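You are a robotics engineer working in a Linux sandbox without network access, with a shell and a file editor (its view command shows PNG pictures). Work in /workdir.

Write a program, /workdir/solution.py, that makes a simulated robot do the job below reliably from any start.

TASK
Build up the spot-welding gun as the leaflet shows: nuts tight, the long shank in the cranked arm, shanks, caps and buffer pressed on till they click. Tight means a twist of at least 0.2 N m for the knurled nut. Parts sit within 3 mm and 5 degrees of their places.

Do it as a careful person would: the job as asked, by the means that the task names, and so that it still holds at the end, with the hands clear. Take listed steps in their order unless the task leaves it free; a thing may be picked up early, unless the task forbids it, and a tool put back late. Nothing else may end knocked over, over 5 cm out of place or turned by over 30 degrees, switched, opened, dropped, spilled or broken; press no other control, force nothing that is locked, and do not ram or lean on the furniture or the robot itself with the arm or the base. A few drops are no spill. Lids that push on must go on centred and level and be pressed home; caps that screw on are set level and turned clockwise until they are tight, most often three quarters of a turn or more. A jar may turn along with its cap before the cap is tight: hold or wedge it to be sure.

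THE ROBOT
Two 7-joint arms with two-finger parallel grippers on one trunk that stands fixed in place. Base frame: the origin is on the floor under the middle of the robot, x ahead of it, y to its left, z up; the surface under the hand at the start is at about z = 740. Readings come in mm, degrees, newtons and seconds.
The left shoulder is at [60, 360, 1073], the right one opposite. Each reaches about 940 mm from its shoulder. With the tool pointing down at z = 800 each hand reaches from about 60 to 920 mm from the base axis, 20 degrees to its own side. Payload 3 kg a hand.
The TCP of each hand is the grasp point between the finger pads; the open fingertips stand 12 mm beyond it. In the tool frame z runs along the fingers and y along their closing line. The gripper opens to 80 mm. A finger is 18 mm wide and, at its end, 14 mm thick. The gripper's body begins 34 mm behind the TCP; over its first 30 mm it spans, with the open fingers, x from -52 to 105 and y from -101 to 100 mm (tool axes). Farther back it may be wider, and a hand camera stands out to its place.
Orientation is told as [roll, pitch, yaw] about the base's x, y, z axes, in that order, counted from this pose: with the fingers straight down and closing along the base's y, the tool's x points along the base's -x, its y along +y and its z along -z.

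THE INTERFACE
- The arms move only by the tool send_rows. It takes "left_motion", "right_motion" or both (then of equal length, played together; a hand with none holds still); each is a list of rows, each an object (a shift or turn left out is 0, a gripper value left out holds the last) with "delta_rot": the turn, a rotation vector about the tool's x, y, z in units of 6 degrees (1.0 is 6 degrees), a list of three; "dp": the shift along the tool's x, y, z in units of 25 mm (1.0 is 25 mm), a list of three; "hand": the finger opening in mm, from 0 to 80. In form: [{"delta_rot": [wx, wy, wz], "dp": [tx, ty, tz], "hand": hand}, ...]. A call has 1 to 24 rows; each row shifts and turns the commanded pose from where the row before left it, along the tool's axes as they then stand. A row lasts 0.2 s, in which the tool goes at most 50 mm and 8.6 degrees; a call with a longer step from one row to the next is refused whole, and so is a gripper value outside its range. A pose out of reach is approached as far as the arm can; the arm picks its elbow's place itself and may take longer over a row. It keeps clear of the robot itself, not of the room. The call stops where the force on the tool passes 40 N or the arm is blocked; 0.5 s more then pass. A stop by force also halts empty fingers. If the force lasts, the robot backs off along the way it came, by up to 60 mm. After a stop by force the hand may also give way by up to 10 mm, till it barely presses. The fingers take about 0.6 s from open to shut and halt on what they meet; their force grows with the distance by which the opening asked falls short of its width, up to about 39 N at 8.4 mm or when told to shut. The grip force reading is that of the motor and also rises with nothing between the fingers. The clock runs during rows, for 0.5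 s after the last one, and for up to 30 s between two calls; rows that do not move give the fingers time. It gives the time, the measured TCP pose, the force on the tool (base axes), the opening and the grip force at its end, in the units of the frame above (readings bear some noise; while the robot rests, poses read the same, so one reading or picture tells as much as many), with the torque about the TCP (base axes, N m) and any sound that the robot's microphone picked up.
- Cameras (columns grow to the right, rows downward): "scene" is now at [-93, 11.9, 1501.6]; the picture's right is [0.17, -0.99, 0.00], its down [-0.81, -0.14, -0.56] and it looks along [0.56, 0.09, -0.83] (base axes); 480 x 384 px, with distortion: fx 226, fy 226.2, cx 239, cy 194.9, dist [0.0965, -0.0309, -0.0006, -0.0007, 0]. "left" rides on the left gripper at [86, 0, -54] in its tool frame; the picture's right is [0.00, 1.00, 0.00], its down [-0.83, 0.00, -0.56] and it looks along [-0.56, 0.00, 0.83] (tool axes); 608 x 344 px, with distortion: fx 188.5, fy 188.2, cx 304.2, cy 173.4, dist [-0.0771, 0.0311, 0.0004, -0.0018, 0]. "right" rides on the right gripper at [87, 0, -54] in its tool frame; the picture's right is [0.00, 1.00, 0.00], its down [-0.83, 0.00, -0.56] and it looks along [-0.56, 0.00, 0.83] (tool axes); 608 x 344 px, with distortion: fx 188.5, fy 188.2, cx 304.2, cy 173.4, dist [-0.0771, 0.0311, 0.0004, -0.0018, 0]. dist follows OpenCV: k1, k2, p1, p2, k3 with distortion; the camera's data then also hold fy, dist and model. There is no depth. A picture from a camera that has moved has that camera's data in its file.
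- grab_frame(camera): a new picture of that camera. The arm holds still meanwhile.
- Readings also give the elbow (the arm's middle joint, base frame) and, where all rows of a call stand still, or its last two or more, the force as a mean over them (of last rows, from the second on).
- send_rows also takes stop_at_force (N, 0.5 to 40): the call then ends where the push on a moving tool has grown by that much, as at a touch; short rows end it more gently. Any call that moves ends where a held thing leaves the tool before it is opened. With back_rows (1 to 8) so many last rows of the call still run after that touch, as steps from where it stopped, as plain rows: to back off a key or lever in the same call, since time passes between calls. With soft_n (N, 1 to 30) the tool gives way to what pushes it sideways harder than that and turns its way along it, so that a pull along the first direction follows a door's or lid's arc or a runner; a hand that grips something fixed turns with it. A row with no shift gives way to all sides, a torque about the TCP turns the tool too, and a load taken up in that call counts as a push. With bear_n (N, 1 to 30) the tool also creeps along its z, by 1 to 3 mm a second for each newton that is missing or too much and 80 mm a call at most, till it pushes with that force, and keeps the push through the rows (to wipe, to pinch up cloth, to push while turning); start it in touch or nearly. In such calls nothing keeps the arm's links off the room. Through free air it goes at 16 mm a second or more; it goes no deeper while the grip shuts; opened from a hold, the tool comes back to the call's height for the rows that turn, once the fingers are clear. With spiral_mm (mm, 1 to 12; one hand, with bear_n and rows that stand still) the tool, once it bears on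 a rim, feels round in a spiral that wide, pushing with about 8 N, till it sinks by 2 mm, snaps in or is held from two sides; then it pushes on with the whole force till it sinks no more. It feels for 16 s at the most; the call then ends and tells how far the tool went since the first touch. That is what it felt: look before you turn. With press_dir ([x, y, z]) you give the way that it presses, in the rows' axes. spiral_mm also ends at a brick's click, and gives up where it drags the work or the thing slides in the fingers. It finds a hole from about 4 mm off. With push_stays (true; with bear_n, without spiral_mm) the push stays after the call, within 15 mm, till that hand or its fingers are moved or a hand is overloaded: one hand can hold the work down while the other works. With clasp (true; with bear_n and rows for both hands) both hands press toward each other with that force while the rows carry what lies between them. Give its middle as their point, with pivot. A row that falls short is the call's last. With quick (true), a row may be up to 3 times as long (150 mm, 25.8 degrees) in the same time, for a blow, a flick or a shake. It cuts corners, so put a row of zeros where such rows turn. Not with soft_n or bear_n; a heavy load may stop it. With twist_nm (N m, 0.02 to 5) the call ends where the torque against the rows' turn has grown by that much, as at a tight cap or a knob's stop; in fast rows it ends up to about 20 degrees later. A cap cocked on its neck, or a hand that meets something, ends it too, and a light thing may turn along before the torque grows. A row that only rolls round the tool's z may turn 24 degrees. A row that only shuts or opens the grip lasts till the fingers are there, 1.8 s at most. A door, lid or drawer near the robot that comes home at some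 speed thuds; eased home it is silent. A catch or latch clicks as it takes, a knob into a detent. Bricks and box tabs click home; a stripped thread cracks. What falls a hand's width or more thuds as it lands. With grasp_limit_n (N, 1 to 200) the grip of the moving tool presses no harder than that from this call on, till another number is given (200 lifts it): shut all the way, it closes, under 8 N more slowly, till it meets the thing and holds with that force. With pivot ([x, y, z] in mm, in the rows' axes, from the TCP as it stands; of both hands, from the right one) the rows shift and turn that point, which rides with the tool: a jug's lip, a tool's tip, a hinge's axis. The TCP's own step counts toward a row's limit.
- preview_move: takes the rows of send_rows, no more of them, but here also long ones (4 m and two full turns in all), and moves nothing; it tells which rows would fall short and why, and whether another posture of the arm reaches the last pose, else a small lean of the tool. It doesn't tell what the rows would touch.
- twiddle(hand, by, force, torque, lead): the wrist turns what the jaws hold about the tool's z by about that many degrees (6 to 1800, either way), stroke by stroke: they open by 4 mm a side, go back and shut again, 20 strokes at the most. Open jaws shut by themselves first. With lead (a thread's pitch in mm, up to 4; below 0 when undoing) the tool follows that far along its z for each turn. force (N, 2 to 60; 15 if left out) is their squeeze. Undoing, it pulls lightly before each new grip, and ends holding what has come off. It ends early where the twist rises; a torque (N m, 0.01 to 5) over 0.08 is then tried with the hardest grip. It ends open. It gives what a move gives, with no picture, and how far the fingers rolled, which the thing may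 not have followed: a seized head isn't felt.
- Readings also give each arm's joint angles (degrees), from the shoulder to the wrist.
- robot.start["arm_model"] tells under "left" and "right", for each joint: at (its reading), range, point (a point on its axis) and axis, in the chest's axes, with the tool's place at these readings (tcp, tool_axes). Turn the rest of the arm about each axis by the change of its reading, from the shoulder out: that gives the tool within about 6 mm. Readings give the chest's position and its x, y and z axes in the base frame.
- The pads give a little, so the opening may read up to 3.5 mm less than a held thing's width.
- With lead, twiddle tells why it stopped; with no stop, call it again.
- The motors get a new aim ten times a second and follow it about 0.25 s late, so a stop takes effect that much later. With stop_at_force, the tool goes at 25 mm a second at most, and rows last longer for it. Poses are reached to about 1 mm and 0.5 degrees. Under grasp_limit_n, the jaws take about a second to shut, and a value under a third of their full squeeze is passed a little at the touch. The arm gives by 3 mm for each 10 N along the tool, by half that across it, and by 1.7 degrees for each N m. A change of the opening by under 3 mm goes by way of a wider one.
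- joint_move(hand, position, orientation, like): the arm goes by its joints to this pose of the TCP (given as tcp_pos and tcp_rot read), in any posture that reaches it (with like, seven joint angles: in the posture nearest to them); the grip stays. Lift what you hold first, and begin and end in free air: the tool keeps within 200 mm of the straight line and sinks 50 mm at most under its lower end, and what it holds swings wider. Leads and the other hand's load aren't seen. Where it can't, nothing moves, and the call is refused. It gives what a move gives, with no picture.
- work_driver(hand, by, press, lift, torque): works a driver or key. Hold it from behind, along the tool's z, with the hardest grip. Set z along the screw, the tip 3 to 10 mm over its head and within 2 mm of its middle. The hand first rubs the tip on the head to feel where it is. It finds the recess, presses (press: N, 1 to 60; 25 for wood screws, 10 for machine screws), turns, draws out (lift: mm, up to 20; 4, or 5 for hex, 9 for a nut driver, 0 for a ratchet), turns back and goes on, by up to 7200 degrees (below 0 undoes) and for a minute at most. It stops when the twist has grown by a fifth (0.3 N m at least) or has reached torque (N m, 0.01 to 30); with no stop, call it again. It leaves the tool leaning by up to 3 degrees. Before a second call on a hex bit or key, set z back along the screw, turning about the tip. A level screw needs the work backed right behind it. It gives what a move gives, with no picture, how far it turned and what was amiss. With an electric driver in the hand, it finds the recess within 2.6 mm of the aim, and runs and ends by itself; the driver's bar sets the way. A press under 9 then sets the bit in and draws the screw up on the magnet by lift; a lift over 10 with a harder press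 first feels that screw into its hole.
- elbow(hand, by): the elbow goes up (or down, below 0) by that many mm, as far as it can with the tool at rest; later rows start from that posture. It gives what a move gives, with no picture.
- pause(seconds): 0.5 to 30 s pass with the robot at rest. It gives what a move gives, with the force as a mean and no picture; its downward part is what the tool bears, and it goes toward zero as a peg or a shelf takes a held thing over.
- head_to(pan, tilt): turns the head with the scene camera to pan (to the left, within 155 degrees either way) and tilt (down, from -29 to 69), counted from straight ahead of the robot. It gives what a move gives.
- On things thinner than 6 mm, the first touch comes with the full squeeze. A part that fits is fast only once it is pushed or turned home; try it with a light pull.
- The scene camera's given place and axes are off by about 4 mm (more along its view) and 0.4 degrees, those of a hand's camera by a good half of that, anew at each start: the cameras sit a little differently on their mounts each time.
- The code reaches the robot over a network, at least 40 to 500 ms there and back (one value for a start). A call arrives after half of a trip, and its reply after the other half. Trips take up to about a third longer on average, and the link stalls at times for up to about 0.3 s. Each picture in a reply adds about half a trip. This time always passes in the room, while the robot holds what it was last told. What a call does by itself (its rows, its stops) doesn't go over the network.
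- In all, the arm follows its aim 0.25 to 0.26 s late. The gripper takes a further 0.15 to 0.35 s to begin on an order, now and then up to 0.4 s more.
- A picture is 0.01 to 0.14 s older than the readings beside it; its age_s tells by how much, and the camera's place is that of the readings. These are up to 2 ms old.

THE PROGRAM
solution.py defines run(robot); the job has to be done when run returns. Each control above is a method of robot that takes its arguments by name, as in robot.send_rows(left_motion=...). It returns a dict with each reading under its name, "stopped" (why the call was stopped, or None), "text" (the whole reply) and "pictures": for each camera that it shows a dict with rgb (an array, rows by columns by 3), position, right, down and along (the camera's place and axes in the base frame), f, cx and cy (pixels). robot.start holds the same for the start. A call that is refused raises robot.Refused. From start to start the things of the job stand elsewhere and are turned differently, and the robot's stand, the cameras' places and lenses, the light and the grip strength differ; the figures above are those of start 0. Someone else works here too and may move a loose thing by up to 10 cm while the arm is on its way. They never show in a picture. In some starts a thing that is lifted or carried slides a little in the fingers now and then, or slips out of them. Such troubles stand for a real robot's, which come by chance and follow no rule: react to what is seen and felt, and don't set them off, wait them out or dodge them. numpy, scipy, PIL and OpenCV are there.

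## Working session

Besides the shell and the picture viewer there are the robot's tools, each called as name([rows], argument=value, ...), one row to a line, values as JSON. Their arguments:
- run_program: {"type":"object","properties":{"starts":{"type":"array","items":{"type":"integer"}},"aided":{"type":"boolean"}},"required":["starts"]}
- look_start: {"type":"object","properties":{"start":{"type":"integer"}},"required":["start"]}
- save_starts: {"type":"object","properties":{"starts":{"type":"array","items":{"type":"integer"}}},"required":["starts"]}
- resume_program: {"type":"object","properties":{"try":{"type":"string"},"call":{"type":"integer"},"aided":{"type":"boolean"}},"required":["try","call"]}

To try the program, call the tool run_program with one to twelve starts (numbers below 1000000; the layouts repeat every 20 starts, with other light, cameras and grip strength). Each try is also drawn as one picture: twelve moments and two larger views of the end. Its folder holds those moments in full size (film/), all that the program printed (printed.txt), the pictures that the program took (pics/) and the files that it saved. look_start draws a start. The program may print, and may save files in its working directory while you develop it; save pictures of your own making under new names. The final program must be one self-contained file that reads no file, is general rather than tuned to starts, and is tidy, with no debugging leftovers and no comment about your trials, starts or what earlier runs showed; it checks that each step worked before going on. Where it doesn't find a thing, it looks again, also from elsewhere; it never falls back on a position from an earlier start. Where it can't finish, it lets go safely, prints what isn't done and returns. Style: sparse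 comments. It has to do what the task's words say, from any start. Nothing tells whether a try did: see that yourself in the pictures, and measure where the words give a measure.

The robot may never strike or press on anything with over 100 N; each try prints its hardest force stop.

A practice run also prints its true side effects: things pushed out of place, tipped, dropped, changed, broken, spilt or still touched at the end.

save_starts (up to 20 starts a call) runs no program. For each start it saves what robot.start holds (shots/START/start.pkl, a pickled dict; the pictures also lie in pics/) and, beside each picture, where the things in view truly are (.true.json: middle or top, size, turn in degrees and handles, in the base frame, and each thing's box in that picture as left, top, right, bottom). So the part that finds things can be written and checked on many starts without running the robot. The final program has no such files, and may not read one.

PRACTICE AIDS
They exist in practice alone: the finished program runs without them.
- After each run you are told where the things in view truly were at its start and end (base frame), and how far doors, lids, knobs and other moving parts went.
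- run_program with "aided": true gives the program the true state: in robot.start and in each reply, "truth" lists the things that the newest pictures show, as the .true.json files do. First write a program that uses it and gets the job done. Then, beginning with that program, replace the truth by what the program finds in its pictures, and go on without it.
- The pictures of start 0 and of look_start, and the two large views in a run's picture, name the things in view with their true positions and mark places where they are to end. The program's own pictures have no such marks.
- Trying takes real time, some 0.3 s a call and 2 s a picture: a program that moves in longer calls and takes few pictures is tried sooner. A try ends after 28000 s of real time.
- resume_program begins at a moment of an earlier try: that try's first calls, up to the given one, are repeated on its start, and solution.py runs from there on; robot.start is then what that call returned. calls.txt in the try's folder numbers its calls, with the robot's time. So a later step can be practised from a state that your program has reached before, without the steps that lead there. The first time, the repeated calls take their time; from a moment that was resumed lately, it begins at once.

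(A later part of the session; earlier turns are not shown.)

```bash
cd /workdir && cat src/h_parts.py src/k_steps.py
```

```text
# The paints in front of which each paint does not show.
HIDDEN_BY = {'copper': ['copper'], 'brass': ['brass'], 'red': ['red'], 'green': ['green'], 'black': ['black', 'grey'],
             'grey': ['grey', 'black', 'silver', 'steel'], 'silver': ['grey', 'silver', 'steel', 'white']}
BORES = {'sleeve': 6, 'washer': 6, 'large bush': 6, 'small bush': 4.2, 'nut': 4.2}
CELL = 4


def paints_of(shape):
    return sorted({s.paint for s in shape.solids} & set(HIDDEN_BY))


def evidence(view, paints):
    """For each paint and pixel: whether it shows, and whether it could be told from the known things there."""
    telling = [~np.isin(view.expected, [PAINTS.index(p) for p in HIDDEN_BY[paint] + [None]]) for paint in paints]
    telling = np.dstack([cv2.erode(t.astype(np.float32), np.ones((5, 5))) for t in telling])
    return paint_maps(view, paints), telling


def bench_outline(views):
    """The bench top, as a solid over all the ground that the pictures show in its colour."""
    P = level_grid(100, 1200, -800, 1000, BENCH_LEVEL, 8)
    votes = np.zeros(P.shape[:2], np.float32)
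    for view in views:
        ok = view.sees(P.reshape(-1, 3)).reshape(votes.shape) & (norm(P - view.eye) < 600)
        votes[ok] += view.sample(view.project(P[ok]), paint_maps(view, ['bench'])[..., 0]) - 0.5
    solid = cv2.morphologyEx((votes > 0.2).astype(np.uint8), cv2.MORPH_OPEN, np.ones((4, 4)))
    _, labels, stats, _ = cv2.connectedComponentsWithStats(solid)
    return Solid(prism(P[np.isin(labels, np.flatnonzero(stats[1:, 4] > 400) + 1)][:, :2], 0, 2000), edges=False)


class Volume:
    """Cells of the space over the bench, each with the pictures' agreement that a paint is there."""

    def __init__(self, views, paints, outline, centre, reach, height):
        low = np.maximum(centre - reach, outline.points.min(0))
        high = np.minimum(centre + reach, outline.points.max(0))
        ground = level_grid(low[0], high[0], low[1], high[1], BENCH_LEVEL + CELL / 2, CELL)
        self.size = (*ground.shape[:2], height // CELL)
        ground = ground.reshape(-1, 3).astype(np.float32)
        self.P = (ground[:, None] + CELL * np.outer(range(self.size[2]), Z).astype(np.float32)).reshape(-1, 3)
        over_bench = np.concatenate([outline.distance(rows) < 0 for rows in np.array_split(ground, 20)])
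        doubt, weight = np.zeros((2, len(paints), len(self.P)), np.float32)
        for view in views:
            shows, telling = (maps.transpose(2, 0, 1).copy() for maps in evidence(view, paints))
            for columns in np.array_split(np.flatnonzero(over_bench & (norm(ground - view.eye) < 420)), 12):
                index = (columns[:, None] * self.size[2] + np.arange(self.size[2])).ravel()
                uv, distance = view.project(self.P[index]), norm(self.P[index] - view.eye)
                ok = view.holds(uv) & (distance < np.minimum(view.sample(uv, view.depth) + 2, 400))
                index, uv, nearness = index[ok], uv[ok], (200 / distance[ok]) ** 2
                for k in range(len(paints)):
                    w = view.sample(uv, telling[k]) * nearness
                    doubt[k, index] += w * (1 - view.sample(uv, shows[k]))
                    weight[k, index] += w
        self.cells = {paint: np.exp(-3 * d / (w + 1e-3)) * w / (w + 0.1) for paint, d, w in zip(paints, doubt, weight)}

    def remove(self, part):
        ground = self.P[::self.size[2]] * (1, 1, 0)
        near = np.flatnonzero(norm((ground - part.centre)[:, :2]) < part.shape.radius + 8)
        distance = np.min([part.shape.distance(apply(inv(part.pose), ground[near] + z * Z)) for z in (part.floor + 4, part.centre[2])], 0)
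        for cells in self.cells.values():
            cells.reshape(len(ground), -1)[near[distance < 7]] = 0

    def matches(self, name, rotation):
        """The scores and places at which the part, so turned, fills cells of its paints and has none around it."""
        groups = template(name, rotation)
        paint, inside, _ = groups[0]
        anchor = inside[norm(inside - inside.mean(0)).argmin()]
        strides = np.array([self.size[1] * self.size[2], self.size[2], 1])
        index = np.flatnonzero(self.cells[paint] > 0.4)
        level = index % self.size[2] - anchor[2]
        ok = (level >= 0) & (level + max(g[1][:, 2].max() for g in groups) < self.size[2])
        index, score = index[ok], -0.01 * level[ok]
        for paint, inside, around in groups:
            for probes, weight in ((inside, 1), (around, -1)):
                offsets = (probes - anchor) @ strides
                score += weight / len(groups) / len(probes) * sum(self.cells[paint].take(index + k, mode='clip') for k in offsets)
        return score, self.P[index] - CELL * (anchor + Z / 2)


def standing(name, rotation):
    """The part's pose, so turned, with its middle over the origin and its lowest point at zero."""
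    shape, T = SHAPES[name], turn(Z, rotation[1]) @ turn(X, rotation[0])
    return shift(*-apply(T, shape.centre)[:2], -apply(T, shape.points)[:, 2].min()) @ T


@functools.cache
def template(name, rotation):
    shape, T = SHAPES[name], standing(name, rotation)
    corners = apply(T, shape.points) / CELL
    low, high = np.floor(corners.min(0) - (2, 2, 0)).astype(int), np.ceil(corners.max(0) + (3, 3, 0)).astype(int)
    cells = np.indices(high - low).reshape(3, -1).T + low
    P = apply(inv(T), (cells + Z / 2) * CELL)
    distances = np.array([s.distance(P) for s in shape.solids])
    groups = []
    for paint in paints_of(shape):
        own = distances[[s.paint == paint for s in shape.solids]].min(0)
        inside = cells[(own < 0.5) & (norm(P[:, :2]) >= BORES.get(name, 0))]
        around = cells[(own < 8) & (distances.min(0) > 3.5) & (cells[:, 2] >= inside[:, 2].min()) & (cells[:, 2] <= inside[:, 2].max())]
        groups.append((paint, *(np.random.default_rng(0).permutation(c)[:70] for c in (inside, around))))
    return groups


def rotations(name, tilts):
    yaws = range(0, 360, 20) if name in ROUND else range(0, 180 if name in TWO_WAY else 360, 5)
    return [(tilt, yaw) for tilt in tilts for yaw in ((0,) if name in ROUND and tilt % 180 == 0 else yaws)]


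def candidates(volume, name, tilts, count):
    """The likeliest poses of a part: for each of a few places, the best of each way to lie there."""
    found = []
    for rotation in rotations(name, tilts):
        score, places = volume.matches(name, rotation)
        for _ in range(count):
            if len(score) and score.max() > 0.15:
                k = score.argmax()
                found.append((score[k], rotation, places[k]))
                score[norm((places - places[k])[:, :2]) < 18] = 0
    found.sort(key=lambda f: -f[0])
    for _ in range(count):
        here = [f for f in found if norm((f[2] - found[0][2])[:2]) < 18]
        found = found and [f for f in found if norm((f[2] - found[0][2])[:2]) >= 18]
        taken = []
        for score, (tilt, yaw), place in here:
            alike = [y for t, y in taken if t == tilt]
            if score > here[0][0] - 0.3 and len(alike) < 2 and all(abs(wrap(y - yaw)) > 70 for y in alike):
                taken.append((tilt, yaw))
                yield shift(place) @ standing(name, (tilt, yaw))


def rested(bench, part, views):
    """The part's pose brought onto each surface near enough to bear it. Seen from one side only, it may seem to float."""
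    heights = [level - part.floor for level in bench.levels_under(part.centre)]
    sight = min((part.centre - view.eye for view in views), key=norm)
    moves = [h * Z for h in heights if abs(h) < 10] or [0 * Z] + [h * sight / sight[2] for h in heights if -25 < h < 0]
    return [shift(move) @ part.pose for move in moves]


def nearest_views(views, point, count):
    seeing = [v for v in views if v.sees((point + 10 * unit(v.eye - point))[None], border=8)[0]]
    return sorted(seeing, key=lambda v: norm(v.eye - point))[:count]


def paint_scorer(views, shape, near, margin):
    """Rates poses near one: the share of the part's outline with its paint on the inside, less that with it outside too."""
    paints, windows = paints_of(shape), []
    for view in views:
        uv = view.project(apply(near, shape.points))
        low, high = (np.clip(corner, 0, view.size).astype(int) for corner in (uv.min(0) - margin, uv.max(0) + margin + 1))
        if (high - low).min() >= 8:
            window = view.window(low, high)
            shows, telling = evidence(window, paints)
            telling *= window.depth[..., None] > norm(apply(near, shape.centre) - view.eye) - shape.radius / 3
            windows.append((view, low, (shows * telling).transpose(2, 0, 1).copy(), telling.transpose(2, 0, 1).copy()))
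    ends = np.cumsum([len(s.points) for s in shape.solids])[:-1]

    def score(T):
        total, count = 6.0, 12.0
        for view, low, shows, telling in windows:
            masks = np.zeros((len(shape.solids), *shows.shape[1:]), np.uint8)
            corners = ((view.project(apply(T, shape.points)) - low) * 8).astype(np.int32)
            for mask, points in zip(masks, np.split(corners, ends)):
                cv2.fillConvexPoly(mask, cv2.convexHull(points), 1, shift=3)
            clear = 1 - cv2.dilate(masks.max(0), np.ones((3, 3)))
            for k, paint in enumerate(paints):
                own = masks[[s.paint == paint for s in shape.solids]].max(0)
                inside, outside = cv2.erode(own, np.ones((3, 3))) > 0, cv2.dilate(own, np.ones((11, 11))) * clear > 0
                total += shows[k][inside].sum()
                count += telling[k][inside].sum() + shows[k][outside].sum()
        return total / count
    return score


def match(views, shape, T):
    return np.sqrt(edge_score(views, shape, T)[0]) * paint_scorer(views, shape, T, 8)(T)


def refined(views, name, T, doubt):
    """The pose that fits the pictures best near T, and how well it fits."""
    shape = SHAPES[name]
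    upright = name in ROUND and abs(T[2, 2]) > 0.95
    spread = (doubt, doubt, 0.3, 0, 0, 0 if upright else doubt * 90 / shape.radius)
    T = fit(views, shape, T, spread, (5, 3, 2, 1.5) if doubt > 2 else (2.5, 1.5, 1.5))
    return T, match(views, shape, T)


def leaning(views, name, T):
    """The same for a part that may lean in any way."""
    shape = SHAPES[name]
    painted, P = paint_scorer(views, shape, T, 28), shape.points - shape.centre
    swings = np.array([min(260 / norm(sideways(P, axis)).max(), 18) for axis in (X, Y, Z)]) * (1, 1, name not in ROUND)

    def varied(T, v):
        return T @ shift(shape.centre) @ twist(v * (2, 2, 2, *swings)) @ shift(-shape.centre)

    T = climb(lambda T: -painted(T), T, varied, 160)[1]
    T = fit(views, shape, T, (2, 2, 2, *swings / 2), (4, 3, 2, 1.5), about=T @ shift(shape.centre))
    return T, match(views, shape, T)


def height_seen(views, shape, seat, top):
    """How well the pictures show the part on the axis of its seat, at most so far up, and its pose there."""
    options = []
    for height in np.arange(0, top + 4, 4):
        pose = fit(views, shape, seat @ shift(0, 0, height), (0.3, 0.3, 2, 0, 0, 0), (3, 2, 1.5), about=seat)
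        options.append((match(views, shape, pose) + 0.05 * (height == 0), pose))
    return max(options, key=lambda o: o[0])


def sleeve_outlines(bench, views):
    """The grey sleeve does not stand out from the gun's steel by its paint. Gives the poses there whose outlines fall best on edges."""
    P = np.vstack([level_grid(-145, 170, -122, 87, z, 2.5).reshape(-1, 3) for z in (18.8, 30.3, 81.8)])
    P = apply(bench.gun, P[np.abs(GUN.distance(P) - 9.5) < 1])
    yaws = np.arange(0, 180, 10)
    scores, weight = np.zeros((len(P), len(yaws))), np.ones((len(P), 1))
    for view in sorted(views, key=lambda v: norm(v.eye - P.mean(0)))[:5]:
        slopes = np.dstack(np.gradient(np.log(view.img.mean(2) + 4))[::-1])
        slopes[cv2.morphologyEx(view.depth, cv2.MORPH_GRADIENT, np.ones((5, 5))) > 8] = 0
        seen = view.sees(P)
        weight[seen] += 1
        for k, axis in enumerate(map(across, yaws) if seen.any() else ()):
            side, sides = unit(np.cross(axis, P[seen] - view.eye)), []
            for out, along in ((9.8 * side, 15 * axis), (-9.8 * side, 15 * axis), (15 * axis, 9.8 * side), (-15 * axis, 9.8 * side)):
                uv = view.project(P[seen] + out + np.linspace(-0.8, 0.8, 5)[:, None, None] * np.atleast_2d(along))
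                normal = unit(uv[-1] - uv[0])[:, ::-1] * (1, -1)
                sides.append(ramp(np.abs((view.sample(uv, slopes) * normal).sum(2)), 0.01, 0.05).mean(0))
            scores[seen, k] += np.sqrt(sides[0] * sides[1]) + (sides[2] + sides[3]) / 4
    scores /= weight
    for _ in range(6):
        i, k = np.unravel_index(scores.argmax(), scores.shape)
        scores[norm(P - P[i]) < 12] = 0
        yield shift(P[i] - 9.8 * Z) @ standing('sleeve', (90, yaws[k] + 90))


def sightings(volume, views, bench, name, count, fallen):
    """The poses in which the pictures may show such a part, each with its quality."""
    found, shape, step, tilts = [], SHAPES[name], bench.step, RESTS.get(name, (0,))

    def near(T):
        return nearest_views(views, apply(T, shape.centre), 4)

    def note(pose, quality, bonus):
        part = Part(name, pose)
        if bench.admits(part):
            found.append((quality + bonus - 0.05 * min(sum(norm(part.centre - p) < 12 for p in bench.empty_grabs), 2), part))

    if step and step.name == name:
        quality, pose = height_seen(near(bench.seat(step)), shape, bench.seat(step), step.gates[0])
        found.append((quality + 0.05, Part(name, pose)))
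    for T in [T for guess in candidates(volume, name, tilts, count) for T in rested(bench, Part(name, guess), views)]:
        for swing in ((0,) if name in ROUND else (0, 7, -7)) if near(T) else ():
            note(*refined(near(T), name, turned_about(T, apply(T, shape.centre), Z, swing), 3), 0.05 * (T[2, 2] > 0.99))
    if fallen and all(quality < 0.75 for quality, _ in found):
        for T in itertools.islice(candidates(volume, name, {*tilts, *((45, 90, 135) if name in ROUND else (-30, 30))}, 2), 14):
            if len(near(T)) > 1:
                note(*leaning(near(T), name, T), -0.07)
        for T in sleeve_outlines(bench, views) if name == 'sleeve' else ():
            if len(near(T)) > 1:
                T = refined(near(T), name, T, 3)[0]
                note(T, edge_score(near(T), shape, T)[0], 0)
    return found


def identify(bench, views, names, centre, reach, fallen=False, sure=0):
    """Looks for the named parts among what the bench's known things do not explain; the surest go first."""
    for view in views:
        view.expect(bench.things())
    paints = sorted({paint for name in names for paint in paints_of(SHAPES[name])})
    volume = Volume(views, paints, bench.outline, centre, reach, 112 if fallen else 48)
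    names, parts = list(names), []

    @functools.cache
    def seen(name, _known):
        # Shadows look much like the grey and black parts.
        places = {'sleeve': 9, 'buffer': 7, 'clamp plate': 5}.get(name, names.count(name) + 1 + (name in ROUND))
        return sightings(volume, views, bench, name, places, fallen)

    for needed, large in ((0.5, True), (0.7, False), (0.6, False), (0.52, False), (0.42, True), (0.45, False)):
        found = [f for name in set(names) if (name not in ROUND) == large and needed >= sure for f in seen(name, len(parts))]
        for quality, part in sorted(found, key=lambda f: -f[0]):
            if quality > needed and part.name in names and not any(part.overlaps(other) for other in parts):
                part.pose = refined(nearest_views(views, part.centre, 7), part.name, part.pose, 3)[0]
                parts.append(part)
                names.remove(part.name)
                volume.remove(part)
    return parts


# ---------------------------------------------------------------- the leaflet's steps

# The part, what it sits on, its pose there, the heights over that seat at which it has to find a hole or a stud,
# and how it is made fast.
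Step = collections.namedtuple('Step', 'name host seat gates fixing', defaults=[None])
SOCKETS = {'straight arm': shift(-168.2, -3.3, 10) @ turn(X, -90), 'cranked arm': shift(*CRANK_END, 10.3) @ turn(X, 90)}
STEPS = [
    Step('straight arm', 'gun', at(-6, -100, 35), (46, 31)),
    Step('clamp plate', 'gun', at(-6, -100, 55), (26, 11)),
    Step('nut', 'gun', at(-6, -100, 65), (16,), 'screw'),
    Step('buffer', 'gun', at(*PEG, 34.5), (13,), 'click'),
    Step('washer', 'gun', at(0, 0, 30), (56, 41)),
    Step('sleeve', 'gun', at(64, 0, 30), (56, 41)),
    Step('cranked arm', 'gun', at(0, 0, 35), (51, 36)),
    Step('large bush', 'gun', at(0, 0, 35), (51, 36, 20), 'shake'),
    Step('small bush', 'cranked arm', at(*LINK, 10), (10,)),
    Step('pin', 'cranked arm', at(*LINK, -2.2), (26.2, 11.5)),
    Step('side plate', 'gun', at(32, 0, 60), (26, 11)),
    Step('nut', 'gun', at(0, 0, 70), (16,), 'screw'),
    Step('nut', 'gun', at(64, 0, 70), (16,), 'screw'),
    Step('shunt', 'cranked arm', at(38, -54, 20), (20,)),
    Step('nut', 'gun', at(38, -54, 59.2), (16,), 'screw'),
    Step('nut', 'cranked arm', at(*CRANK_STUD, 24.2), (16,), 'screw'),
    Step('short shank', 'straight arm', SOCKETS['straight arm'], (15.3,), 'click'),
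    Step('long shank', 'cranked arm', SOCKETS['cranked arm'], (15.3,), 'click'),
    Step('cap', 'straight arm', SOCKETS['straight arm'] @ shift(0, 0, 29.6), (7.5,), 'click'),
    Step('cap', 'cranked arm', SOCKETS['cranked arm'] @ shift(0, 0, 42.9), (7.5,), 'click'),
]
KIT = [step.name for step in STEPS]
MOUNTING = {step.name: step for step in STEPS}


def choose(bench, arms, parts, target):
    """What to do next to bring one of the parts to the target: ('fit' or 'relay', grip), ('drag', part, ...) or None."""
    best = np.inf, None
    options = {part: grips(bench, arms, part) for part in parts}
    for part in sorted(parts, key=lambda p: -p.pose[2, 2] * 500 + norm(p.centre - target[:3, 3])):
        cost, grip = plan_direct(bench, part, options[part], target, best[0] - 0.5)
        best = least(best, (cost, ('fit', grip)))
    for part in parts:
        if best[0] > 5:
            options[part] = with_eased(bench, part, options[part])
            cost, grip = plan_direct(bench, part, options[part], target, best[0])
            best = least(best, (cost, ('fit', grip)))
        if best[0] > 9:
            cost, grip = plan_relay(bench, arms, part, options[part], target)
            best = least(best, (cost + 4, ('relay', grip)))
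        if best[0] > 9 and grip_cost(bench, arms, part) > 6:
            cost, *drag = plan_drag(bench, arms, part)
            best = least(best, (cost + 6 + 11 * (part.name in ROUND), ('drag', part, *drag)))
    return best
```

```bash
cd /workdir && cat src/m_job.py src/n_hands.py
```

```text
# ---------------------------------------------------------------- getting about and keeping track

# Points of the gun frame to look at: x, y, z, the camera's distance and its swing round the point.
CALIBRATION_LOOKS = {
    'left': [(-20, -40, 35, 250, 0), (-20, -60, 35, 165, 60), (20, -20, 35, 190, -65), (-60, 0, 35, 175, 170)],
    'right': [(120, -40, 35, 250, 0), (60, -70, 35, 170, -55), (180, 0, 35, 200, 70), (300, 0, 35, 170, -170)],
}
SURVEY_LOOKS = {
    'left': [(-230, 90, 0, 230, 0), (-450, 80, 0, 240, 0), (-470, -150, 0, 240, 0), (-250, -150, 0, 230, 0), (-40, -210, 0, 230, 0)],
    'right': [(240, 150, 0, 220, 0), (450, 130, 0, 230, 0), (480, -80, 0, 230, 0), (330, -60, 0, 190, 0), (430, -270, 0, 230, 0),
              (260, -230, 0, 220, 0), (100, -190, 0, 220, 0)],
}


class Unfinished(Exception):
    pass


class Station:
    """The two arms, and what they have seen of the bench."""

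    def __init__(self, robot):
        self.robot, self.sounds = robot, []
        self.arms = [Arm(robot, name, self.sounds) for name in ('left', 'right')]
        self.bench = self.lifts = None
        self.sides = itertools.cycle((0, 30, -30))

    @property
    def clicks(self):
        return self.sounds.count('snap') - self.sounds.count('pop')

    def park(self, arm):
        goal = tool_pose((310, 540 * arm.side, 1040), -10 * arm.side)
        if not arm.parked:
            arm.parked = self.go(arm, goal) if self.bench else arm.send(eased(arm.arc(arm.aim, goal), 42))

    def travel(self, arm, goal, gap=None):
        """Takes the arm to the goal, with the other out of the way. Without a gap the fingers stay as they are."""
        self.park(self.arms[arm is self.arms[0]])
        arm.parked = False
        return self.go(arm, goal, gap)

    def go(self, arm, goal, gap=None):
        for failed in (False, True):
            rise, onward = route(self.bench, arm, goal, max(arm.gap, gap or 0))
            if not arm.send(rise):
                break
            if arm.elbow_sag > 65 and not arm.lost_load:
                arm.raise_elbow()
            if failed or abs(arm.joints[2]) > 80 or abs(arm.joints[4]) > 100:
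                self.unwind(arm)
                onward = sum(route(self.bench, arm, goal, max(arm.gap, gap or 0)), [])
            if not arm.lost_load and arm.send(onward, gap):
                return apart(arm.aim, goal) < 3 or arm.line(goal)
            if arm.lost_load:
                return False
        arm.mishaps.append(goal)
        return False

    def unwind(self, arm):
        """Takes the arm high up and, by its joints, into its usual posture."""
        arm.line(at_height(arm.aim, 1120))
        if arm.pose[2, 3] > 1060 and not arm.lost_load:
            with contextlib.suppress(self.robot.Refused):
                arm.call('joint_move', position=[340, 540 * arm.side, 1120], orientation=[0, 0, -10 * arm.side],
                         like=[-33 * arm.side, -35, 0, 145, 0, 70, -43 * arm.side])
            arm.raise_elbow()

    def look_at(self, arm, point, distance, swing=0):
        pose = vantage(self.bench, arm, point, distance, swing)[1]
        return [arm.look()] if pose is not None and self.travel(arm, pose, 80) else []

    def tour(self, arm, looks, extra_swing=0):
        return [view for *point, distance, swing in looks
                for view in self.look_at(arm, apply(self.bench.gun, point), distance, swing + extra_swing)]

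    def look_round(self, point, distance, swings):
        def cost(arm):
            return vantage(self.bench, arm, point, distance)[0] + arm.parked / 2 + norm(point - arm.shoulder) / 300

        for arm in sorted(self.arms, key=cost):
            views = [view for swing in swings for view in self.look_at(arm, point, distance, swing)]
            if views:
                break
        return views

    def survey(self):
        for arm in self.arms:
            self.park(arm)
        scene = View(self.robot.grab_frame(camera='scene')['pictures']['scene'])
        scene.balance = bench_colour([scene])
        self.bench = Bench(*find_fixtures([scene]))
        bench, views = self.bench, []
        for arm in self.arms[::-1]:
            own = self.tour(arm, CALIBRATION_LOOKS[arm.name] + SURVEY_LOOKS[arm.name])
            arm.balance = bench_colour(own)
            for view in own:
                view.balance = arm.balance
            if not views:
                bench.gun, bench.tray = closer_pose(own, GUN_PROBES, bench.gun), closer_pose(own, TRAY_PROBES, bench.tray)
            _, gun, tray = calibrate(own, bench.gun, bench.tray)
            arm.mount, gun, tray = calibrate(own, best_of_neighbours(own[:4], GUN, gun), tray, (4, 3, 2, 1.5, 1.5))
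            if views:
                arm.rebase(bench.gun[:3, 3] - gun[:3, 3], own)
            else:
                bench.gun, bench.tray = gun, tray
            views += own
        bench.leaflet = fit(views, LEAFLET, closer_pose(views, LEAFLET_PROBES, bench.leaflet), (9, 9, 0, 0, 0, 3), (8, 5, 3, 2),
                            [(GUN, bench.gun)])
        bench.outline = bench_outline(views)
        bench.parts = identify(bench, views, KIT, bench.gun[:3, 3], 800)

    def missing(self):
        return list((collections.Counter(KIT) - collections.Counter(p.name for p in self.bench.parts)).elements())

    def review(self, views, centre, reach, sure):
        """Forgets the loose parts that are no longer where they were, and looks for all that are missing."""
        bench = self.bench
        loose, bench.parts = bench.loose(), [p for p in bench.parts if p.step]
        for view in views:
            view.expect(bench.things())
        for part in loose:
            near = [v for v in nearest_views(views, part.centre, 3) if norm(v.eye - part.centre) < 280]
            if len(near) < 2 or refined(near, part.name, part.pose, 3)[1] > 0.3:
                bench.parts.append(part)
        if self.missing():
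            for part in identify(bench, views, self.missing(), centre, reach, True, sure):
                part.just_found = part.strayed = True
                bench.parts.append(part)

    def search(self, name, point):
        """Looks for a missing part round the point, then ever wider."""
        count, side = self.missing().count(name), next(self.sides)
        views = self.look_round(point, 170, (side, side + 75, side - 75))
        for host in self.bench.parts:
            if host.step and host.name == 'cranked arm' and norm(host.centre - point) < 200:
                self.register(views, host.name)
        self.review(views, point, 130, 0.5)
        if self.missing().count(name) == count:
            for angle in range(0, 360, 72):
                views += self.look_round(point + 110 * across(angle + side), 190, (angle / 2 - 72,))
            self.review(views, point, 240, 0.5)
        for swing in (0, 70):
            if self.missing().count(name) == count:
                for arm in self.arms:
                    views += self.tour(arm, SURVEY_LOOKS[arm.name] + CALIBRATION_LOOKS[arm.name][1:], swing)
                self.review(views, self.bench.gun[:3, 3], 800, 0)

    def find_again(self, part):
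        self.bench.parts.remove(part)
        self.search(part.name, np.r_[part.centre[:2], min(part.centre[2], BENCH_LEVEL + 35)])

    def glance(self, arm, without=None):
        return arm.look().expect(self.bench.things(without))

    def register(self, views, name):
        """Measures how the fitted arm of that name lies now."""
        if name != 'gun':
            host = self.bench.fitted(name)
            for view in views:
                view.expect(self.bench.things(host))
            poses = [fit(views, host.shape, host.pose @ turn(Z, a), (0.5, 0.3, 0, 0, 0, 1.7), (7, 5, 3, 2, 1.5), about=host.pose)
                     for a in (0, -1.7, 1.7, -3.4, 3.4)]
            pose = max(poses, key=lambda T: match(views, host.shape, T))
            if edge_score(views, host.shape, pose)[1] > 100:
                self.bench.move_host(host, pose)


# ---------------------------------------------------------------- taking, sliding and setting down

HOVER = 45
# How freely a held part rolls, tips and swivels in the fingers.
WOBBLES = {'shunt': (5, 4, 5), 'cranked arm': (1.5, 3, 6)}


def gone_by(part, pose):
    return norm(apply(pose, part.shape.points) - apply(part.pose, part.shape.points)).max()


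def approach(station, arm, part, tool, gap):
    """Goes over a loose part and looks at it. Gives the tool's pose as corrected by the look, or None."""
    if not station.travel(arm, shift(0, 0, HOVER) @ tool, gap):
        arm.mishaps.append(tool)
        return None
    pose, quality = refined([station.glance(arm, part)], part.name, part.pose, 3)
    trusted, part.just_found = part.just_found, False
    if quality > 0.4 and gone_by(part, pose) < 6:
        pose = between(part.pose, pose, 0.35 if gone_by(part, pose) < 2.2 else 1)
        tool, part.pose = pose @ inv(part.pose) @ tool, pose
    elif not trusted:
        return station.find_again(part)
    return tool


def come_down(arm, tool, height=18):
    """Lowers the hand to the pose, true to the readings over the last stretch, and tells whether nothing was in the way."""
    over = shift(0, 0, height) @ tool
    if arm.feel(over[:3, 3] - arm.aim[:3, 3], 6, 5) > 3:
        return False
    arm.settle(over, 0.7)
    return arm.feel(tool[:3, 3] - arm.pose[:3, 3], 5) < 3


def weighs_too_much(arm):
    """Whether something else has come up with a small part."""
    if arm.load.part.name not in ROUND or arm.force[2] > -1.8:
        return False
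    arm.inch()
    return arm.force[2] < -2.2


def take(station, grip):
    arm, part = grip.arm, grip.part
    tool = approach(station, arm, part, grip.tool, grip.opening)
    if tool is None:
        return False
    if come_down(arm, tool):
        arm.grip(0)
        if -4.5 < arm.gap - grip.width < 3.5:
            view = station.glance(arm, part)
            off = inv(view.tool) @ tool
            pose = view.tool @ shift(off[0, 3], 0, off[2, 3]) @ turn(Y, rotvec(off)[1]) @ grip.held
            spread = (0.3, 1, 1.5, 0, 0, 0) if part.name in ROUND else (1.5, 1.5, 0.3, 0, 0, 3)
            seen = fit([view], part.shape, pose, spread, (4, 2.5, 1.5, 1.5), about=pose @ shift(part.shape.centre))
            grip.quality = match([view], part.shape, seen)
            part.pose = seen if grip.quality > 0.25 else pose
            grip.held, arm.load = inv(view.tool) @ part.pose, grip
            if arm.feel(10 * Z, 16, 5) < 3 and not weighs_too_much(arm):
                return True
            arm.feel(tool[:3, 3] - arm.pose[:3, 3], 5)
            arm.load = None
        arm.grip(grip.opening)
    arm.mishaps.append(tool)
    station.bench.empty_grabs.append(part.centre)
    arm.nudge(HOVER * Z)
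    station.find_again(part)
    return False


def let_go(arm, room=7):
    grip, arm.load = arm.load, None
    grip.part.pose = arm.pose @ grip.held
    arm.grip(grip.width + room)
    arm.nudge(35 * Z)


def still_held(station, arm):
    """If the part has slipped out of the fingers, looks for it below."""
    if not arm.lost_load:
        return True
    part, arm.load = arm.load.part, None
    part.pose = arm.pose @ shift(-part.shape.centre)
    station.find_again(part)
    return False


def check_hold(station, view, grip):
    """Measures how the part sits in the fingers now. Gives the quality of that, as a share of the best so far."""
    part, small = grip.part, grip.part.name in ROUND
    view.expect(station.bench.things(part))
    part.pose = view.tool @ grip.held
    pinch = at(*apply(view.tool, (0, 0, 7)), heading(view.tool[:3, 1]) - 90)
    roll, tip, swivel = (0, 2 * (part.name not in ELECTRODE), 0) if small else WOBBLES.get(part.name, (1.5, 4, 1.5))
    in_sight = len(seen_edges(view, part.shape, part.pose))

    def tried(slide, angle):
        return shift(0, 0, -slide) @ pinch @ turn(Z if swivel > tip else Y, angle) @ inv(pinch) @ part.pose

    def fitted(slide, angle):
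        pose = fit([view], part.shape, tried(slide, angle), (0.5, 0.5, 2.5, roll, tip, swivel), (5, 3, 2, 1.5, 1.5), about=pinch)
        score, count = edge_score([view], part.shape, pose)
        score = score * min(count / (in_sight + 1), 1) - gone_by(part, pose) / 70 if small else match([view], part.shape, pose)
        return score - slide / 300 - min(abs(angle), 20) / 400, pose

    quality, pose = max((fitted(0, angle) for angle in ((0, 2, -2, 4, -4, 6, -6) if swivel > tip else (0,))), key=lambda o: o[0])
    if quality < 0.8 * grip.quality:
        guesses = itertools.product((0, 3, 6, 10), (0,) if not tip else range(-24, 25, 8) if small else range(-56, 57, 4))
        painted = paint_scorer([view], part.shape, part.pose, 25 if small else 200)
        guesses = sorted(guesses, key=lambda g: -painted(tried(*g)))
        quality, pose = max([(quality, pose)] + [fitted(*g) for g in guesses[:8] + [(3, 0), (6, 0)]], key=lambda o: o[0])
    share = quality / max(grip.quality, 0.01)
    if share > 0.45 and (not small or gone_by(part, pose) > 1.5):
        part.pose, grip.held, grip.quality = pose, inv(view.tool) @ pose, max(quality, grip.quality)
    return share


def set_down(station, arm, target):
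    """Puts the held part on a free spot, the right way up if it can, and looks how it came to lie."""
    grip, bench = arm.load, station.bench
    part = grip.part
    cost, pose, rest = best_set_down(bench, station.arms, grip, grip.held, target,
                                     lambda: min(onward_cost(bench, station.arms, part, target), 40))
    if pose is None:
        pose = rest = anywhere(bench, station.arms, grip)
    arrived = station.travel(arm, shift(0, 0, 22) @ pose @ inv(grip.held))
    if still_held(station, arm):
        arm.feel(-25 * Z if arrived else (BENCH_LEVEL - arm.pose[2, 3]) * Z, 3, 2)
        girth = 2 * norm(part.shape.points[:, :2]).max() if part.name in ROUND else 0
        let_go(arm, 12 + max(girth - grip.width, 0))
        station.find_again(part)


def slide(arm, move, pressing):
    """Goes along the bench, keeping up a light push if it is pressing. Gives the way that it made."""
    arm.tare()
    touched = not pressing or arm.press(-11 * Z, 4)
    start, count = arm.pose[:3, 3], int(norm(move) / 15) + 1
    for _ in range(count if touched else 0):
        if pressing:
            arm.inch(np.clip((arm.inch()[2] - 6) / 4, max(start[2] - 3 - arm.pose[2, 3], -1.5), 3) * Z)
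        if not arm.nudge(move / count, step=4, stop_at_force=10):
            break
    made = (arm.pose[:3, 3] - start) * (1, 1, 0)
    arm.nudge(3 * Z if pressing else -2 * unit(move))
    return made


def drag(station, part, arm, tool, move, pressing):
    """Slides a part with the shut fingers, which press on its top or push it from behind."""
    tool, start = approach(station, arm, part, tool, 2), part.centre
    if tool is not None:
        if come_down(arm, shift(0, 0, 5 * pressing) @ tool, 12):
            part.pose = shift(slide(arm, move, pressing)) @ part.pose
        arm.nudge(HOVER * Z)
        station.find_again(part)
        if any(norm(other.centre - start) < 6 for other in station.bench.loose(part.name)):
            arm.mishaps.append(tool)
```

```bash
cd /workdir && sed -n 1,260p src/p_fit.py
```

```text
# ---------------------------------------------------------------- fitting the parts

PITCH = 1.25
THREAD = 7.6
RUN_IN = 9
PINCH_FORCES = (6, 9, 12, 15, 18)
DROOP = 0.02


def bring(station, arm, step):
    """Carries the held part to just before its seat. Gives its pose when seated and how far over that to let go."""
    grip, bench = arm.load, station.bench
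    for _ in range(3):
        target = bench.seat(step)
        around = bench.obstacles(target[:3, 3], 330, grip.part)
        _, pose, drop = least(best_way_in(grip, target, around), (99, *best_way_in(grip, target, around, 2)[1:]))
        if pose is None:
            break
        spin, entry = inv(target) @ pose, shift(0, 0, step.gates[0] + RUN_IN)
        planned = pose @ entry @ inv(grip.held)
        aside = 14 * across(heading((arm.pose @ grip.held - pose)[:3, 3])) * (step.fixing == 'screw')
        if not station.travel(arm, shift(aside + 15 * Z) @ planned):
            break
        view = arm.look()
        grip.part.pose = view.tool @ grip.held
        station.register([view], step.host)
        if check_hold(station, view, grip) < 0.45 and step.name not in ROUND or step.name == 'shunt' and grip.quality < 0.5:
            arm.mishaps.append(pose @ inv(grip.held))
            break
        pose = bench.seat(step) @ spin
        before = pose @ entry @ inv(grip.held)
        if norm(rotvec(inv(planned) @ before)) < 4:
            arm.line(shift(aside + 12 * Z) @ before)
            if arm.feel(-12 * Z) > 2 or aside.any() and arm.feel(-aside, pace=5) > 2:
                break
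            arm.settle(before, 0.7, grip.held[:3, 3], pose[:3, 2])
            return pose, drop
    return None, 0


def next_spot(centre, misses):
    """The likeliest place of a hole that was expected at the centre."""
    spots = centre + level_grid(-3.5, 3.5, -3.5, 3.5, 0, 0.5)[..., :2].reshape(-1, 2)
    odds = np.exp(-0.5 * (norm(spots - centre) / 1.6) ** 2)
    for miss in misses:
        odds *= 1 - 0.9 * np.exp(-(norm(spots - miss) / 1.1) ** 4)
    return spots[odds.argmax()]


def swings_away(step):
    return step.name in ELECTRODE and step.host == 'cranked arm'


def push_on(arm, step, pose, drop, firmness, lift):
    """Slides the held part onto its seat in short steps. It gives way sideways, and tries other spots where it sticks."""
    axes, held, heard = pose[:3, :3], arm.load.held, len(arm.sounds)
    home = THREAD if step.fixing == 'screw' else drop
    # A long part tips in the fingers when it is forced.
    gentle, leeway = firmness * np.clip(170 / SHAPES[step.name].radius, 1.7, 5), 6
    if swings_away(step):
        gentle, leeway = 3, 14
    gates, misses, pressed, landed = [home, *step.gates], [], 0, 0
    centre = spot = lift * axes[2, :2]
    arm.tare()
    for _ in range(160):
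        place, force = (inv(pose) @ arm.pose @ held)[:3, 3], (arm.force - arm.rest) @ axes
        height, push, clicked = place[2], force[2], 'snap' in arm.sounds[heard:]
        ahead = min([max(height - gate - 3, 0) for gate in gates if height > gate - 3] + [6])
        pressed = pressed + push / (10 if ahead else gentle) if push > (10 if ahead else gentle) else 0
        perched = step.fixing == 'shake' and height < step.gates[-1] + 3 and len(misses) > 1
        if arm.lost_load or clicked or perched or height < (home + 0.7 if drop else home - leeway) or len(misses) > 8:
            break
        if misses and height < gates[-1] - 4:
            centre, misses = spot, []
        if height < step.gates[-1] - 3:
            if step.name in ELECTRODE:
                landed = landed + push / 3 if push > 2.4 + 0.3 * norm(force[:2]) else 0
            if landed > 1.7 or push > (3.5 if height < home + 2.5 and step.fixing != 'click' else 11):
                break
        elif pressed > 2:
            misses.append(place[:2])
            gates.append(height)
            spot = next_spot(centre, misses)
            arm.inch(axes @ (0, 0, 2.5 + push / 3.3), axes @ (*np.clip(spot - place[:2], -1.8, 1.8), 0))
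            continue
        if norm(force[:2]) > 1.6:
            spot = place[:2] + 0.18 * force[:2]
        pace = 0 if landed else 0.9 if push > gentle or step.name in ELECTRODE and height < 4 else max(ahead, 1.3)
        arm.inch(axes @ (*np.clip(0.55 * (spot - place[:2]), -1.5, 1.5), -pace))
    if arm.lost_load or not (clicked or perched or home - leeway < height < min(home + leeway - 1.5, step.gates[-1] - 3)):
        return False
    arm.ease(2 if step.fixing == 'click' else 4)
    return True


def lies_true(station, arm, step, pose):
    """Looks, before letting go, whether a long part has tipped, or the cranked arm has only been pushed aside."""
    grip = arm.load
    if swings_away(step) and station.clicks < 1:
        view = arm.look()
        grip.part.pose = view.tool @ grip.held
        station.register([view], step.host)
        return (inv(station.bench.seat(step)) @ grip.part.pose)[2, 3] < step.gates[0] - 2.2
    if step.name not in HEAVY:
        return True
    share = check_hold(station, arm.look(), grip)
    off = inv(pose) @ grip.part.pose
    return off[2, 3] < 4 and angle_between(off[:3, 2], Z) < 5 and (share > 0.88 or step.name != 'shunt')


def best_hand(station, tools, width, slack, without=None):
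    """The arm, pose and opening that suit best of the given (cost, pose) pairs."""
    around = station.bench.obstacles(tools[0][1][:3, 3], 300, without)
    options = []
    for cost, tool in tools:
        room, opening = room_cost(around, BENCH_LEVEL, tool, width, slack)
        options += [(cost + room + effort(arm, tool) + arm.awkwardness(tool) + arm.parked, arm, tool, opening) for arm in station.arms]
    return (cheapest(options) + [(np.inf, None, None, None)])[0][1:]


def press_down(station, part, force):
    """Presses on the top of an upright part with a shut fingertip."""
    top = apply(part.pose, (0, 0, part.shape.points[:, 2].max()))
    tools = [(0, tool_pose(top + 8 * Z, yaw) @ shift(0, -7, -12)) for yaw in range(0, 360, 30)]
    arm, tool, _ = best_hand(station, tools, 0, (0,))
    if arm and station.travel(arm, shift(0, 0, 30) @ tool, 0):
        if come_down(arm, tool):
            arm.tare()
            arm.press(-16 * Z, force)
        arm.nudge(30 * Z)


def lift_tip(arm, seat, back, height):
    """Rolls the pinching hand about the socket's back, so that the other finger lifts what it presses on."""
    arm.send([turned_about(arm.aim, apply(seat, back * Z), np.cross(seat[:3, 2], Z), np.degrees(height / arm.gap))] * 3)


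def pinch(station, part, step):
    """Squeezes a shank or cap home against the back of its socket, so that the gun's arm bears no load.
    Tells whether the part was there."""
    bench = station.bench
    back = (inv(step.seat) @ SOCKETS[step.host])[2, 3] - 8.7
    width = part.shape.points[:, 2].max() - back - 0.7
    opening = min(width + 13, 80)

    def tools():
        seat = bench.seat(step)
        middle = apply(seat, (0, 0, back + width / 2 + 0.8))
        return [((pitch / 28) ** 2, tool_pose(middle, heading(seat[:3, 2]) + side, pitch) @ shift(0, 0, -6))
                for side in (90, -90) for pitch in PITCHES[:7]]

    arm, tool, _ = best_hand(station, tools(), opening, (0,), part)
    if arm is None or not station.travel(arm, shift(0, 0, 35) @ tool, opening):
        return False
    station.register([arm.look()], step.host)
    tool, seat = min((T for _, T in tools()), key=lambda T: apart(T, tool)), bench.seat(step)
    there = come_down(arm, tool, 20)
    if there:
        arm.tare()
        heard = len(arm.sounds)
        arm.squeeze(4, width + 0.4)
        arm.ease(1.5)
        if part.name == 'cap' and not arm.sounds[heard:]:
            lift_tip(arm, seat, back, DROOP * width)
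        for force in PINCH_FORCES:
            if there and not arm.sounds[heard:]:
                arm.squeeze(force)
                there = arm.gap > width - 4
        arm.release(opening)
        arm.line(tool)
    arm.nudge(35 * Z)
    return there


def rock(arm, seat):
    """Tips the held shank to and fro in its socket till it clicks."""
    heard, level = len(arm.sounds), np.cross(seat[:3, 2], Z)
    for up, aside in np.diff([(0, 0), (2, 0), (4, 0), (3, 2), (3, -2), (6, 0), (1, -2), (1, 2), (-2, 0), (0, 0)], axis=0):
        if not arm.sounds[heard:]:
            arm.send([turned_about(arm.aim, apply(seat, 8 * Z), up * level + aside * Z)] * 2)


def reseat(station, shank):
    """A shank that has popped loose sags in its socket. Draws it out a little and pushes it home; one that resists is left."""
    seat, long = station.bench.seat(MOUNTING[shank.name]), shank.name == 'long shank'
    axis, point = seat[:3, 2], apply(seat, (0, 0, 29 if long else 26.5))
    tools = [((pitch / 28) ** 2, tool_pose(point, heading(axis) + half, pitch) @ shift(0, 0, -8))
             for half in (0, 180) for pitch in PITCHES[:7]]
    arm, tool, opening = best_hand(station, tools, 16, (12,), shank)
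    if arm and station.travel(arm, shift(0, 0, 30) @ tool, opening):
        if come_down(arm, tool):
            clicks = station.clicks
            arm.tare()
            arm.squeeze(4)
            arm.ease(1.5)
            arm.squeeze(15)
            # The cranked arm comes along by its play.
            fast = station.clicks > clicks or arm.press((9 if long else 4.5) * axis, 3.5)
            if not fast or station.clicks < clicks:
                clicks = station.clicks
                arm.press(-(22 if long else 14) * axis, 5)
                if station.clicks == clicks:
                    rock(arm, seat)
            arm.ease()
            arm.release(opening)
        arm.nudge(30 * Z)


def click_home(station, part, step):
    """Presses till this step has brought one more click than pops; a cap may knock a shank loose."""
    if step.name not in ELECTRODE:
        for _ in range(3):
            if station.clicks < 1:
                press_down(station, part, 14)
        return station.clicks > 0
    shanks = sorted((p for p in station.bench.parts if 'shank' in p.name and (p.step or p is part)),
                    key=lambda p: norm(p.centre - part.centre))
    for attempt in range(10):
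        if attempt and station.clicks < 1:
            reseat(station, shanks[-1 if attempt in (5, 8) and 'pop' in station.sounds else 0])
        if station.clicks < 1 and not pinch(station, part, step):
            return False
    return station.clicks > 0


def hub_seat(station, view):
    """Measures the cranked arm and the gun in the same picture, and gives the arm's seat there."""
    bench = station.bench
    crank = bench.fitted('cranked arm')
    view.expect(bench.things(crank))
    poses = [fit([view], crank.shape, crank.pose @ turn(Z, a), (2, 2, 0, 0, 0, 3), (7, 5, 3, 2, 1.5), about=crank.pose)
             for a in (0, -2.5, 2.5)]
    crank.pose = max(poses, key=lambda T: match([view], crank.shape, T))
    gun = fit([view.expect(bench.things()[1:])], GUN, bench.gun, (1, 1, 0, 0, 0, 0), (3, 2, 1.5, 1.5))
    return gun @ MOUNTING[crank.name].seat


def shake_in(station, bush):
    """The bush stands on the rim of the cranked arm's hole. Centres that arm and stirs it till the bush drops in."""
    bench = station.bench
    crank, home = bench.fitted('cranked arm'), bench.seat(MOUNTING[bush.name])

    def tools():
        return [(cost + abs(s - 40) / 8, tool_pose(apply(crank.pose, s * across(151) + 17 * Z), heading(crank.pose[:3, 0]) + yaw))
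                for s in (40, 44, 36) for cost, yaw in ((0, 151), (1, -29))]

    arm, tool, opening = best_hand(station, tools(), 33, (9, 6), crank)
    if arm is None or not station.travel(arm, shift(0, 0, 35) @ tool, opening):
        return
    hub_seat(station, arm.look())
    if come_down(arm, min((T for _, T in tools()), key=lambda T: apart(T, tool))):
        arm.tare()
        arm.grip(0)
        view = arm.look()
        seat = hub_seat(station, view)
        held = inv(view.tool) @ crank.pose
        middle = seat @ inv(held)
        for radius in (1.3, 2.1, 2.9, 3.6):
```

```bash
cd /workdir && sed -n 260,510p src/p_fit.py
```

```text
        for radius in (1.3, 2.1, 2.9, 3.6):
            arm.send([shift(radius * across(angle)) @ middle for angle in range(0, 540, 30)] + [middle], stop_at_force=12)
            arm.ease(2.5)
            bush.pose = height_seen([station.glance(arm, bush)], bush.shape, home, 20)[1]
            if gone_by(bush, home) < 8:
                break
        crank.pose = seat
        arm.grip(opening)
    arm.nudge(35 * Z)


def swing_crank(station, point, within):
    """Brings a point of the cranked arm to its place, by gently shutting the fingers on the arm's rod where that belongs."""
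    bench = station.bench
    crank, place = bench.fitted('cranked arm'), apply(bench.gun, (*point, 0))
    for attempt in range(4):
        station.register(station.look_round(apply(crank.pose, (-70, 35, 20)), 170, (40 * attempt,)), crank.name)
        pivot = crank.pose[:3, 3]
        angle = wrap(heading(place - pivot) - heading(apply(crank.pose, (*point, 0)) - pivot))
        if abs(angle) < within:
            return
        goal = turned_about(crank.pose, pivot, Z, np.clip(angle, -6, 6))
        tools = [(0, tool_pose(apply(goal, (-148, 36, 18)), heading(goal[:3, 0]) + yaw)) for yaw in (0, 180)]
        arm, tool, opening = best_hand(station, tools, 16, (12 + 5.2 * min(abs(angle), 6),), crank)
        if arm and station.travel(arm, shift(0, 0, 30) @ tool, opening):
            if come_down(arm, tool):
                arm.squeeze(4)
                arm.squeeze(4)
                arm.release(opening)
                bench.move_host(crank, goal)
            arm.nudge(30 * Z)


def inspect(station, views, part, step, seat):
    """Checks that the part is on its seat; if not, it counts as loose again."""
    quality, pose = height_seen(views, part.shape, seat, step.gates[0])
    if gone_by(part, pose) > 2.5 or quality < 0.35:
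        more = station.look_round(apply(seat, part.shape.centre), 130, (60, -60))
        views += [view.expect(station.bench.things(part)) for view in more]
        quality, pose = height_seen(views, part.shape, seat, step.gates[0])
    if quality < 0.25:
        station.find_again(part)
    elif gone_by(part, pose) < 2.8:
        return True
    part.pose = pose
    return False


def widest_sweep(arm, around, top):
    """The tool's place for turning a nut with this top, and the yaws between which the open fingers have room."""
    yaws = arm.polar(shift(top))[1] - 45 * arm.side + np.arange(-140, 141, 5)
    best = None, [0]
    for bite in (9, 6.5, 4.5, 3.5):
        place = top + (12 - bite) * Z
        free = [around.clearance(hand_bulk(34), tool_pose(place, yaw)) > 1.3 and arm.strain(tool_pose(place, yaw)) < 1 for yaw in yaws]
        sweep = max(([yaws[i] for i in group] for ok, group in itertools.groupby(range(len(yaws)), free.__getitem__) if ok),
                    key=len, default=[])
        if len(sweep) > 1.5 * len(best[1]):
            best = place, sweep
    return best[0], best[1][-1], best[1][0]


def roll_to(arm, yaw, pace=23, **options):
    start, angle = arm.aim, arm.polar(arm.aim)[2] - yaw
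    count = int(abs(angle) / pace) + 1
    return arm.send([start @ turn(Z, angle * (i + 1) / count) for i in range(count)], **options)


def tighten(station, nut, step):
    """Runs the nut down its stud stroke by stroke, and pulls it up with the full grip. Gives the arm that did it."""
    bench = station.bench

    def top(turned):
        return apply(bench.seat(step), (0, 0, 14.6 + max(THREAD - turned / 360 * PITCH, 0)))

    around = bench.obstacles(top(0), 300, nut)
    arm = min(station.arms, key=lambda a: effort(a, tool_pose(top(2000), a.polar(shift(top(0)))[1])) + a.parked / 2)
    turned, twist_wanted = 360 / PITCH * np.clip(THREAD - (nut.pose - bench.seat(step))[2, 3], 0, THREAD), 0.28
    there = stiff = tight = False
    for _ in range(40):
        place, start, end = widest_sweep(arm, around, top(turned + 280))
        if place is None:
            break
        if there and end - 3 < arm.polar(arm.aim)[2] < start + 3 and roll_to(arm, start):
            arm.line(tool_pose(place + Z, start))
        else:
            if not station.travel(arm, tool_pose(place + 22 * Z, start), 34):
                break
            if step.host != 'gun':
                station.register([arm.look()], step.host)
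            place[:2], there = top(0)[:2], True
            arm.feel(place + Z - arm.aim[:3, 3])
            arm.settle(tool_pose(place + Z, start), 0.6)
        arm.send([arm.aim, shift(-Z) @ arm.aim], 0 if stiff else 19)
        if abs(arm.gap - 24.3) > 2.7:
            break
        if stiff:
            tight, stiff = not roll_to(arm, max(end, start - 46), 2, twist_nm=twist_wanted), False
            twist_wanted = max(twist_wanted - 0.035, 0.21)
        else:
            stiff = not roll_to(arm, end, twist_nm=0.15)
            twist_wanted = twist_wanted if stiff else 0.28
        turned += start - arm.polar(arm.pose)[2]
        arm.send([arm.aim], 34)
        if tight:
            break
    arm.grip(34)
    arm.nudge(35 * Z)
    return arm if tight else None


def make_fast(station, arm, part, step):
    """Tightens, presses or shakes down a part that is on its seat, and checks it."""
    fast = True
    if step.fixing == 'click':
        part.pose = station.bench.seat(step)
        fast = click_home(station, part, step)
    elif step.fixing == 'screw':
        fast = arm = tighten(station, part, step)
    elif step.fixing == 'shake' and (part.pose - station.bench.seat(step))[2, 3] > (5 if arm else 2.8):
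        shake_in(station, part)
        arm = None
    if not fast:
        station.find_again(part)
        return False
    part.pose = station.bench.seat(step)
    if step.fixing == 'click' or inspect(station, [station.glance(arm, part)] if arm else [], part, step, part.pose):
        part.step = step
    return part.step is step


def fit_part(station, arm, step):
    grip = arm.load
    for firmness in (1,) if step.name in ('large bush', 'shunt') else (1, 2):
        pose, drop = bring(station, arm, step)
        if pose is None:
            break
        lift = next(station.lifts) if swings_away(step) else 0
        if not push_on(arm, step, pose, drop, firmness, lift) or not lies_true(station, arm, step, pose):
            arm.mishaps.append(pose @ inv(grip.held))
            if arm.lost_load:
                break
            way_out = max(step.gates[0] + RUN_IN - (inv(pose) @ arm.pose @ grip.held)[2, 3], 1)
            if arm.feel(way_out * pose[:3, 2], 14) < RUN_IN:
                continue
        let_go(arm)
        return make_fast(station, arm, grip.part, step)
    if still_held(station, arm):
        set_down(station, arm, station.bench.seat(step))
    return False


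def on_seat(part, step, seat):
    """Whether a loose part has come to lie on its seat, or so near that it only has to be made fast."""
    *aside, height = apply(inv(seat), part.centre) - part.shape.centre
    slack = {None: 2.8, 'screw': THREAD + 3, 'click': step.gates[0] - 2, 'shake': step.gates[-1] + 4}[step.fixing]
    facing = (inv(seat) @ part.pose).diagonal()
    return np.hypot(*aside) < 3 and -3 < height < slack and facing[2] > 0.99 and (part.name in ROUND or abs(facing[0]) > 0.997)


def clear_ground(station, step):
    """Moves away the loose parts that would come to lie under the part of this step."""
    bench = station.bench
    coming, target = [(SHAPES[step.name], bench.seat(step))], bench.gun @ shift(0, 0, 100)
    for _ in range(5):
        under = [part for part in bench.loose() if part.name != step.name and bench.headroom(part, coming) < 4]
        _, grip = least((np.inf, None), *(plan_relay(bench, station.arms, p, grips(bench, station.arms, p), target) for p in under))
        if grip is None:
            break
        if take(station, grip):
            set_down(station, grip.arm, target)


def build(station, step):
    bench, stuck, tried = station.bench, 0, False
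    bench.step, station.lifts = step, itertools.cycle((0, -1.3, 1.3))
    station.sounds.clear()
    if step.name in HEAVY:
        clear_ground(station, step)
    for attempt in range(16):
        if step.name in ('small bush', 'pin'):
            swing_crank(station, LINK, 0.9)
        elif tried and swings_away(step):
            swing_crank(station, CRANK_END, 1.5)
        if not bench.loose(step.name):
            station.search(step.name, bench.tray[:3, 3])
        target, parts = bench.seat(step), bench.loose(step.name)
        if not parts:
            raise Unfinished(f'the {step.name} is nowhere to be seen')
        there = [part for part in parts if on_seat(part, step, target)]
        if there and attempt % 4 < 3:
            if make_fast(station, None, there[0], step):
                return
            continue
        cost, action = choose(bench, station.arms, [part for part in parts if part.strayed], target)
        if cost == np.inf:
            cost, action = choose(bench, station.arms, [part for part in parts if not part.strayed], target)
        if cost == np.inf:
            stuck += 1
            if stuck > 2:
                raise Unfinished(f'the hands cannot get at the {step.name}')
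            station.find_again(parts[0])
        elif action[0] == 'drag':
            drag(station, *action[1:])
        elif action[0] == 'relay':
            if take(station, action[1]):
                set_down(station, action[1].arm, target)
        else:
            tried = True
            if take(station, action[1]) and fit_part(station, action[1].arm, step):
                return
    raise Unfinished(f'the {step.name} would not go on')


def true_up(station):
    """Pressing the electrodes in swings the cranked arm aside, which tips and lifts the link pin."""
    bench = station.bench
    pin = bench.fitted('pin')
    seat = bench.seat(MOUNTING['cranked arm']) @ pin.step.seat
    for within in (0.38, 0.25, 0.25, 0.25):
        swing_crank(station, CRANK_END, within)
        views = [view.expect(bench.things(pin)) for view in station.look_round(pin.centre, 130, (0, 60))]
        pin.pose = fit(views, pin.shape, height_seen(views, pin.shape, seat, 12)[1], (2, 2, 1.5, 0, 0, 0))
        *aside, height = (pin.pose - seat)[:3, 3]
        if np.hypot(*aside) < 1.7 and height < 2.5:
            return
        press_down(station, pin, 8)
    raise Unfinished('the link pin does not sit straight')


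def run(robot):
    station, to_do = Station(robot), list(STEPS)
    try:
        station.survey()
        while to_do:
            build(station, to_do[0])
            to_do.pop(0)
        true_up(station)
    except (Unfinished, robot.Refused) as trouble:
        print(f'Stopped: {trouble}. Not fitted: {", ".join(step.name for step in to_do) or "nothing"}.')
    for arm in station.arms:
        if arm.load:
            arm.feel((BENCH_LEVEL - arm.pose[2, 3]) * Z, 3)
            let_go(arm)
        station.park(arm)
```

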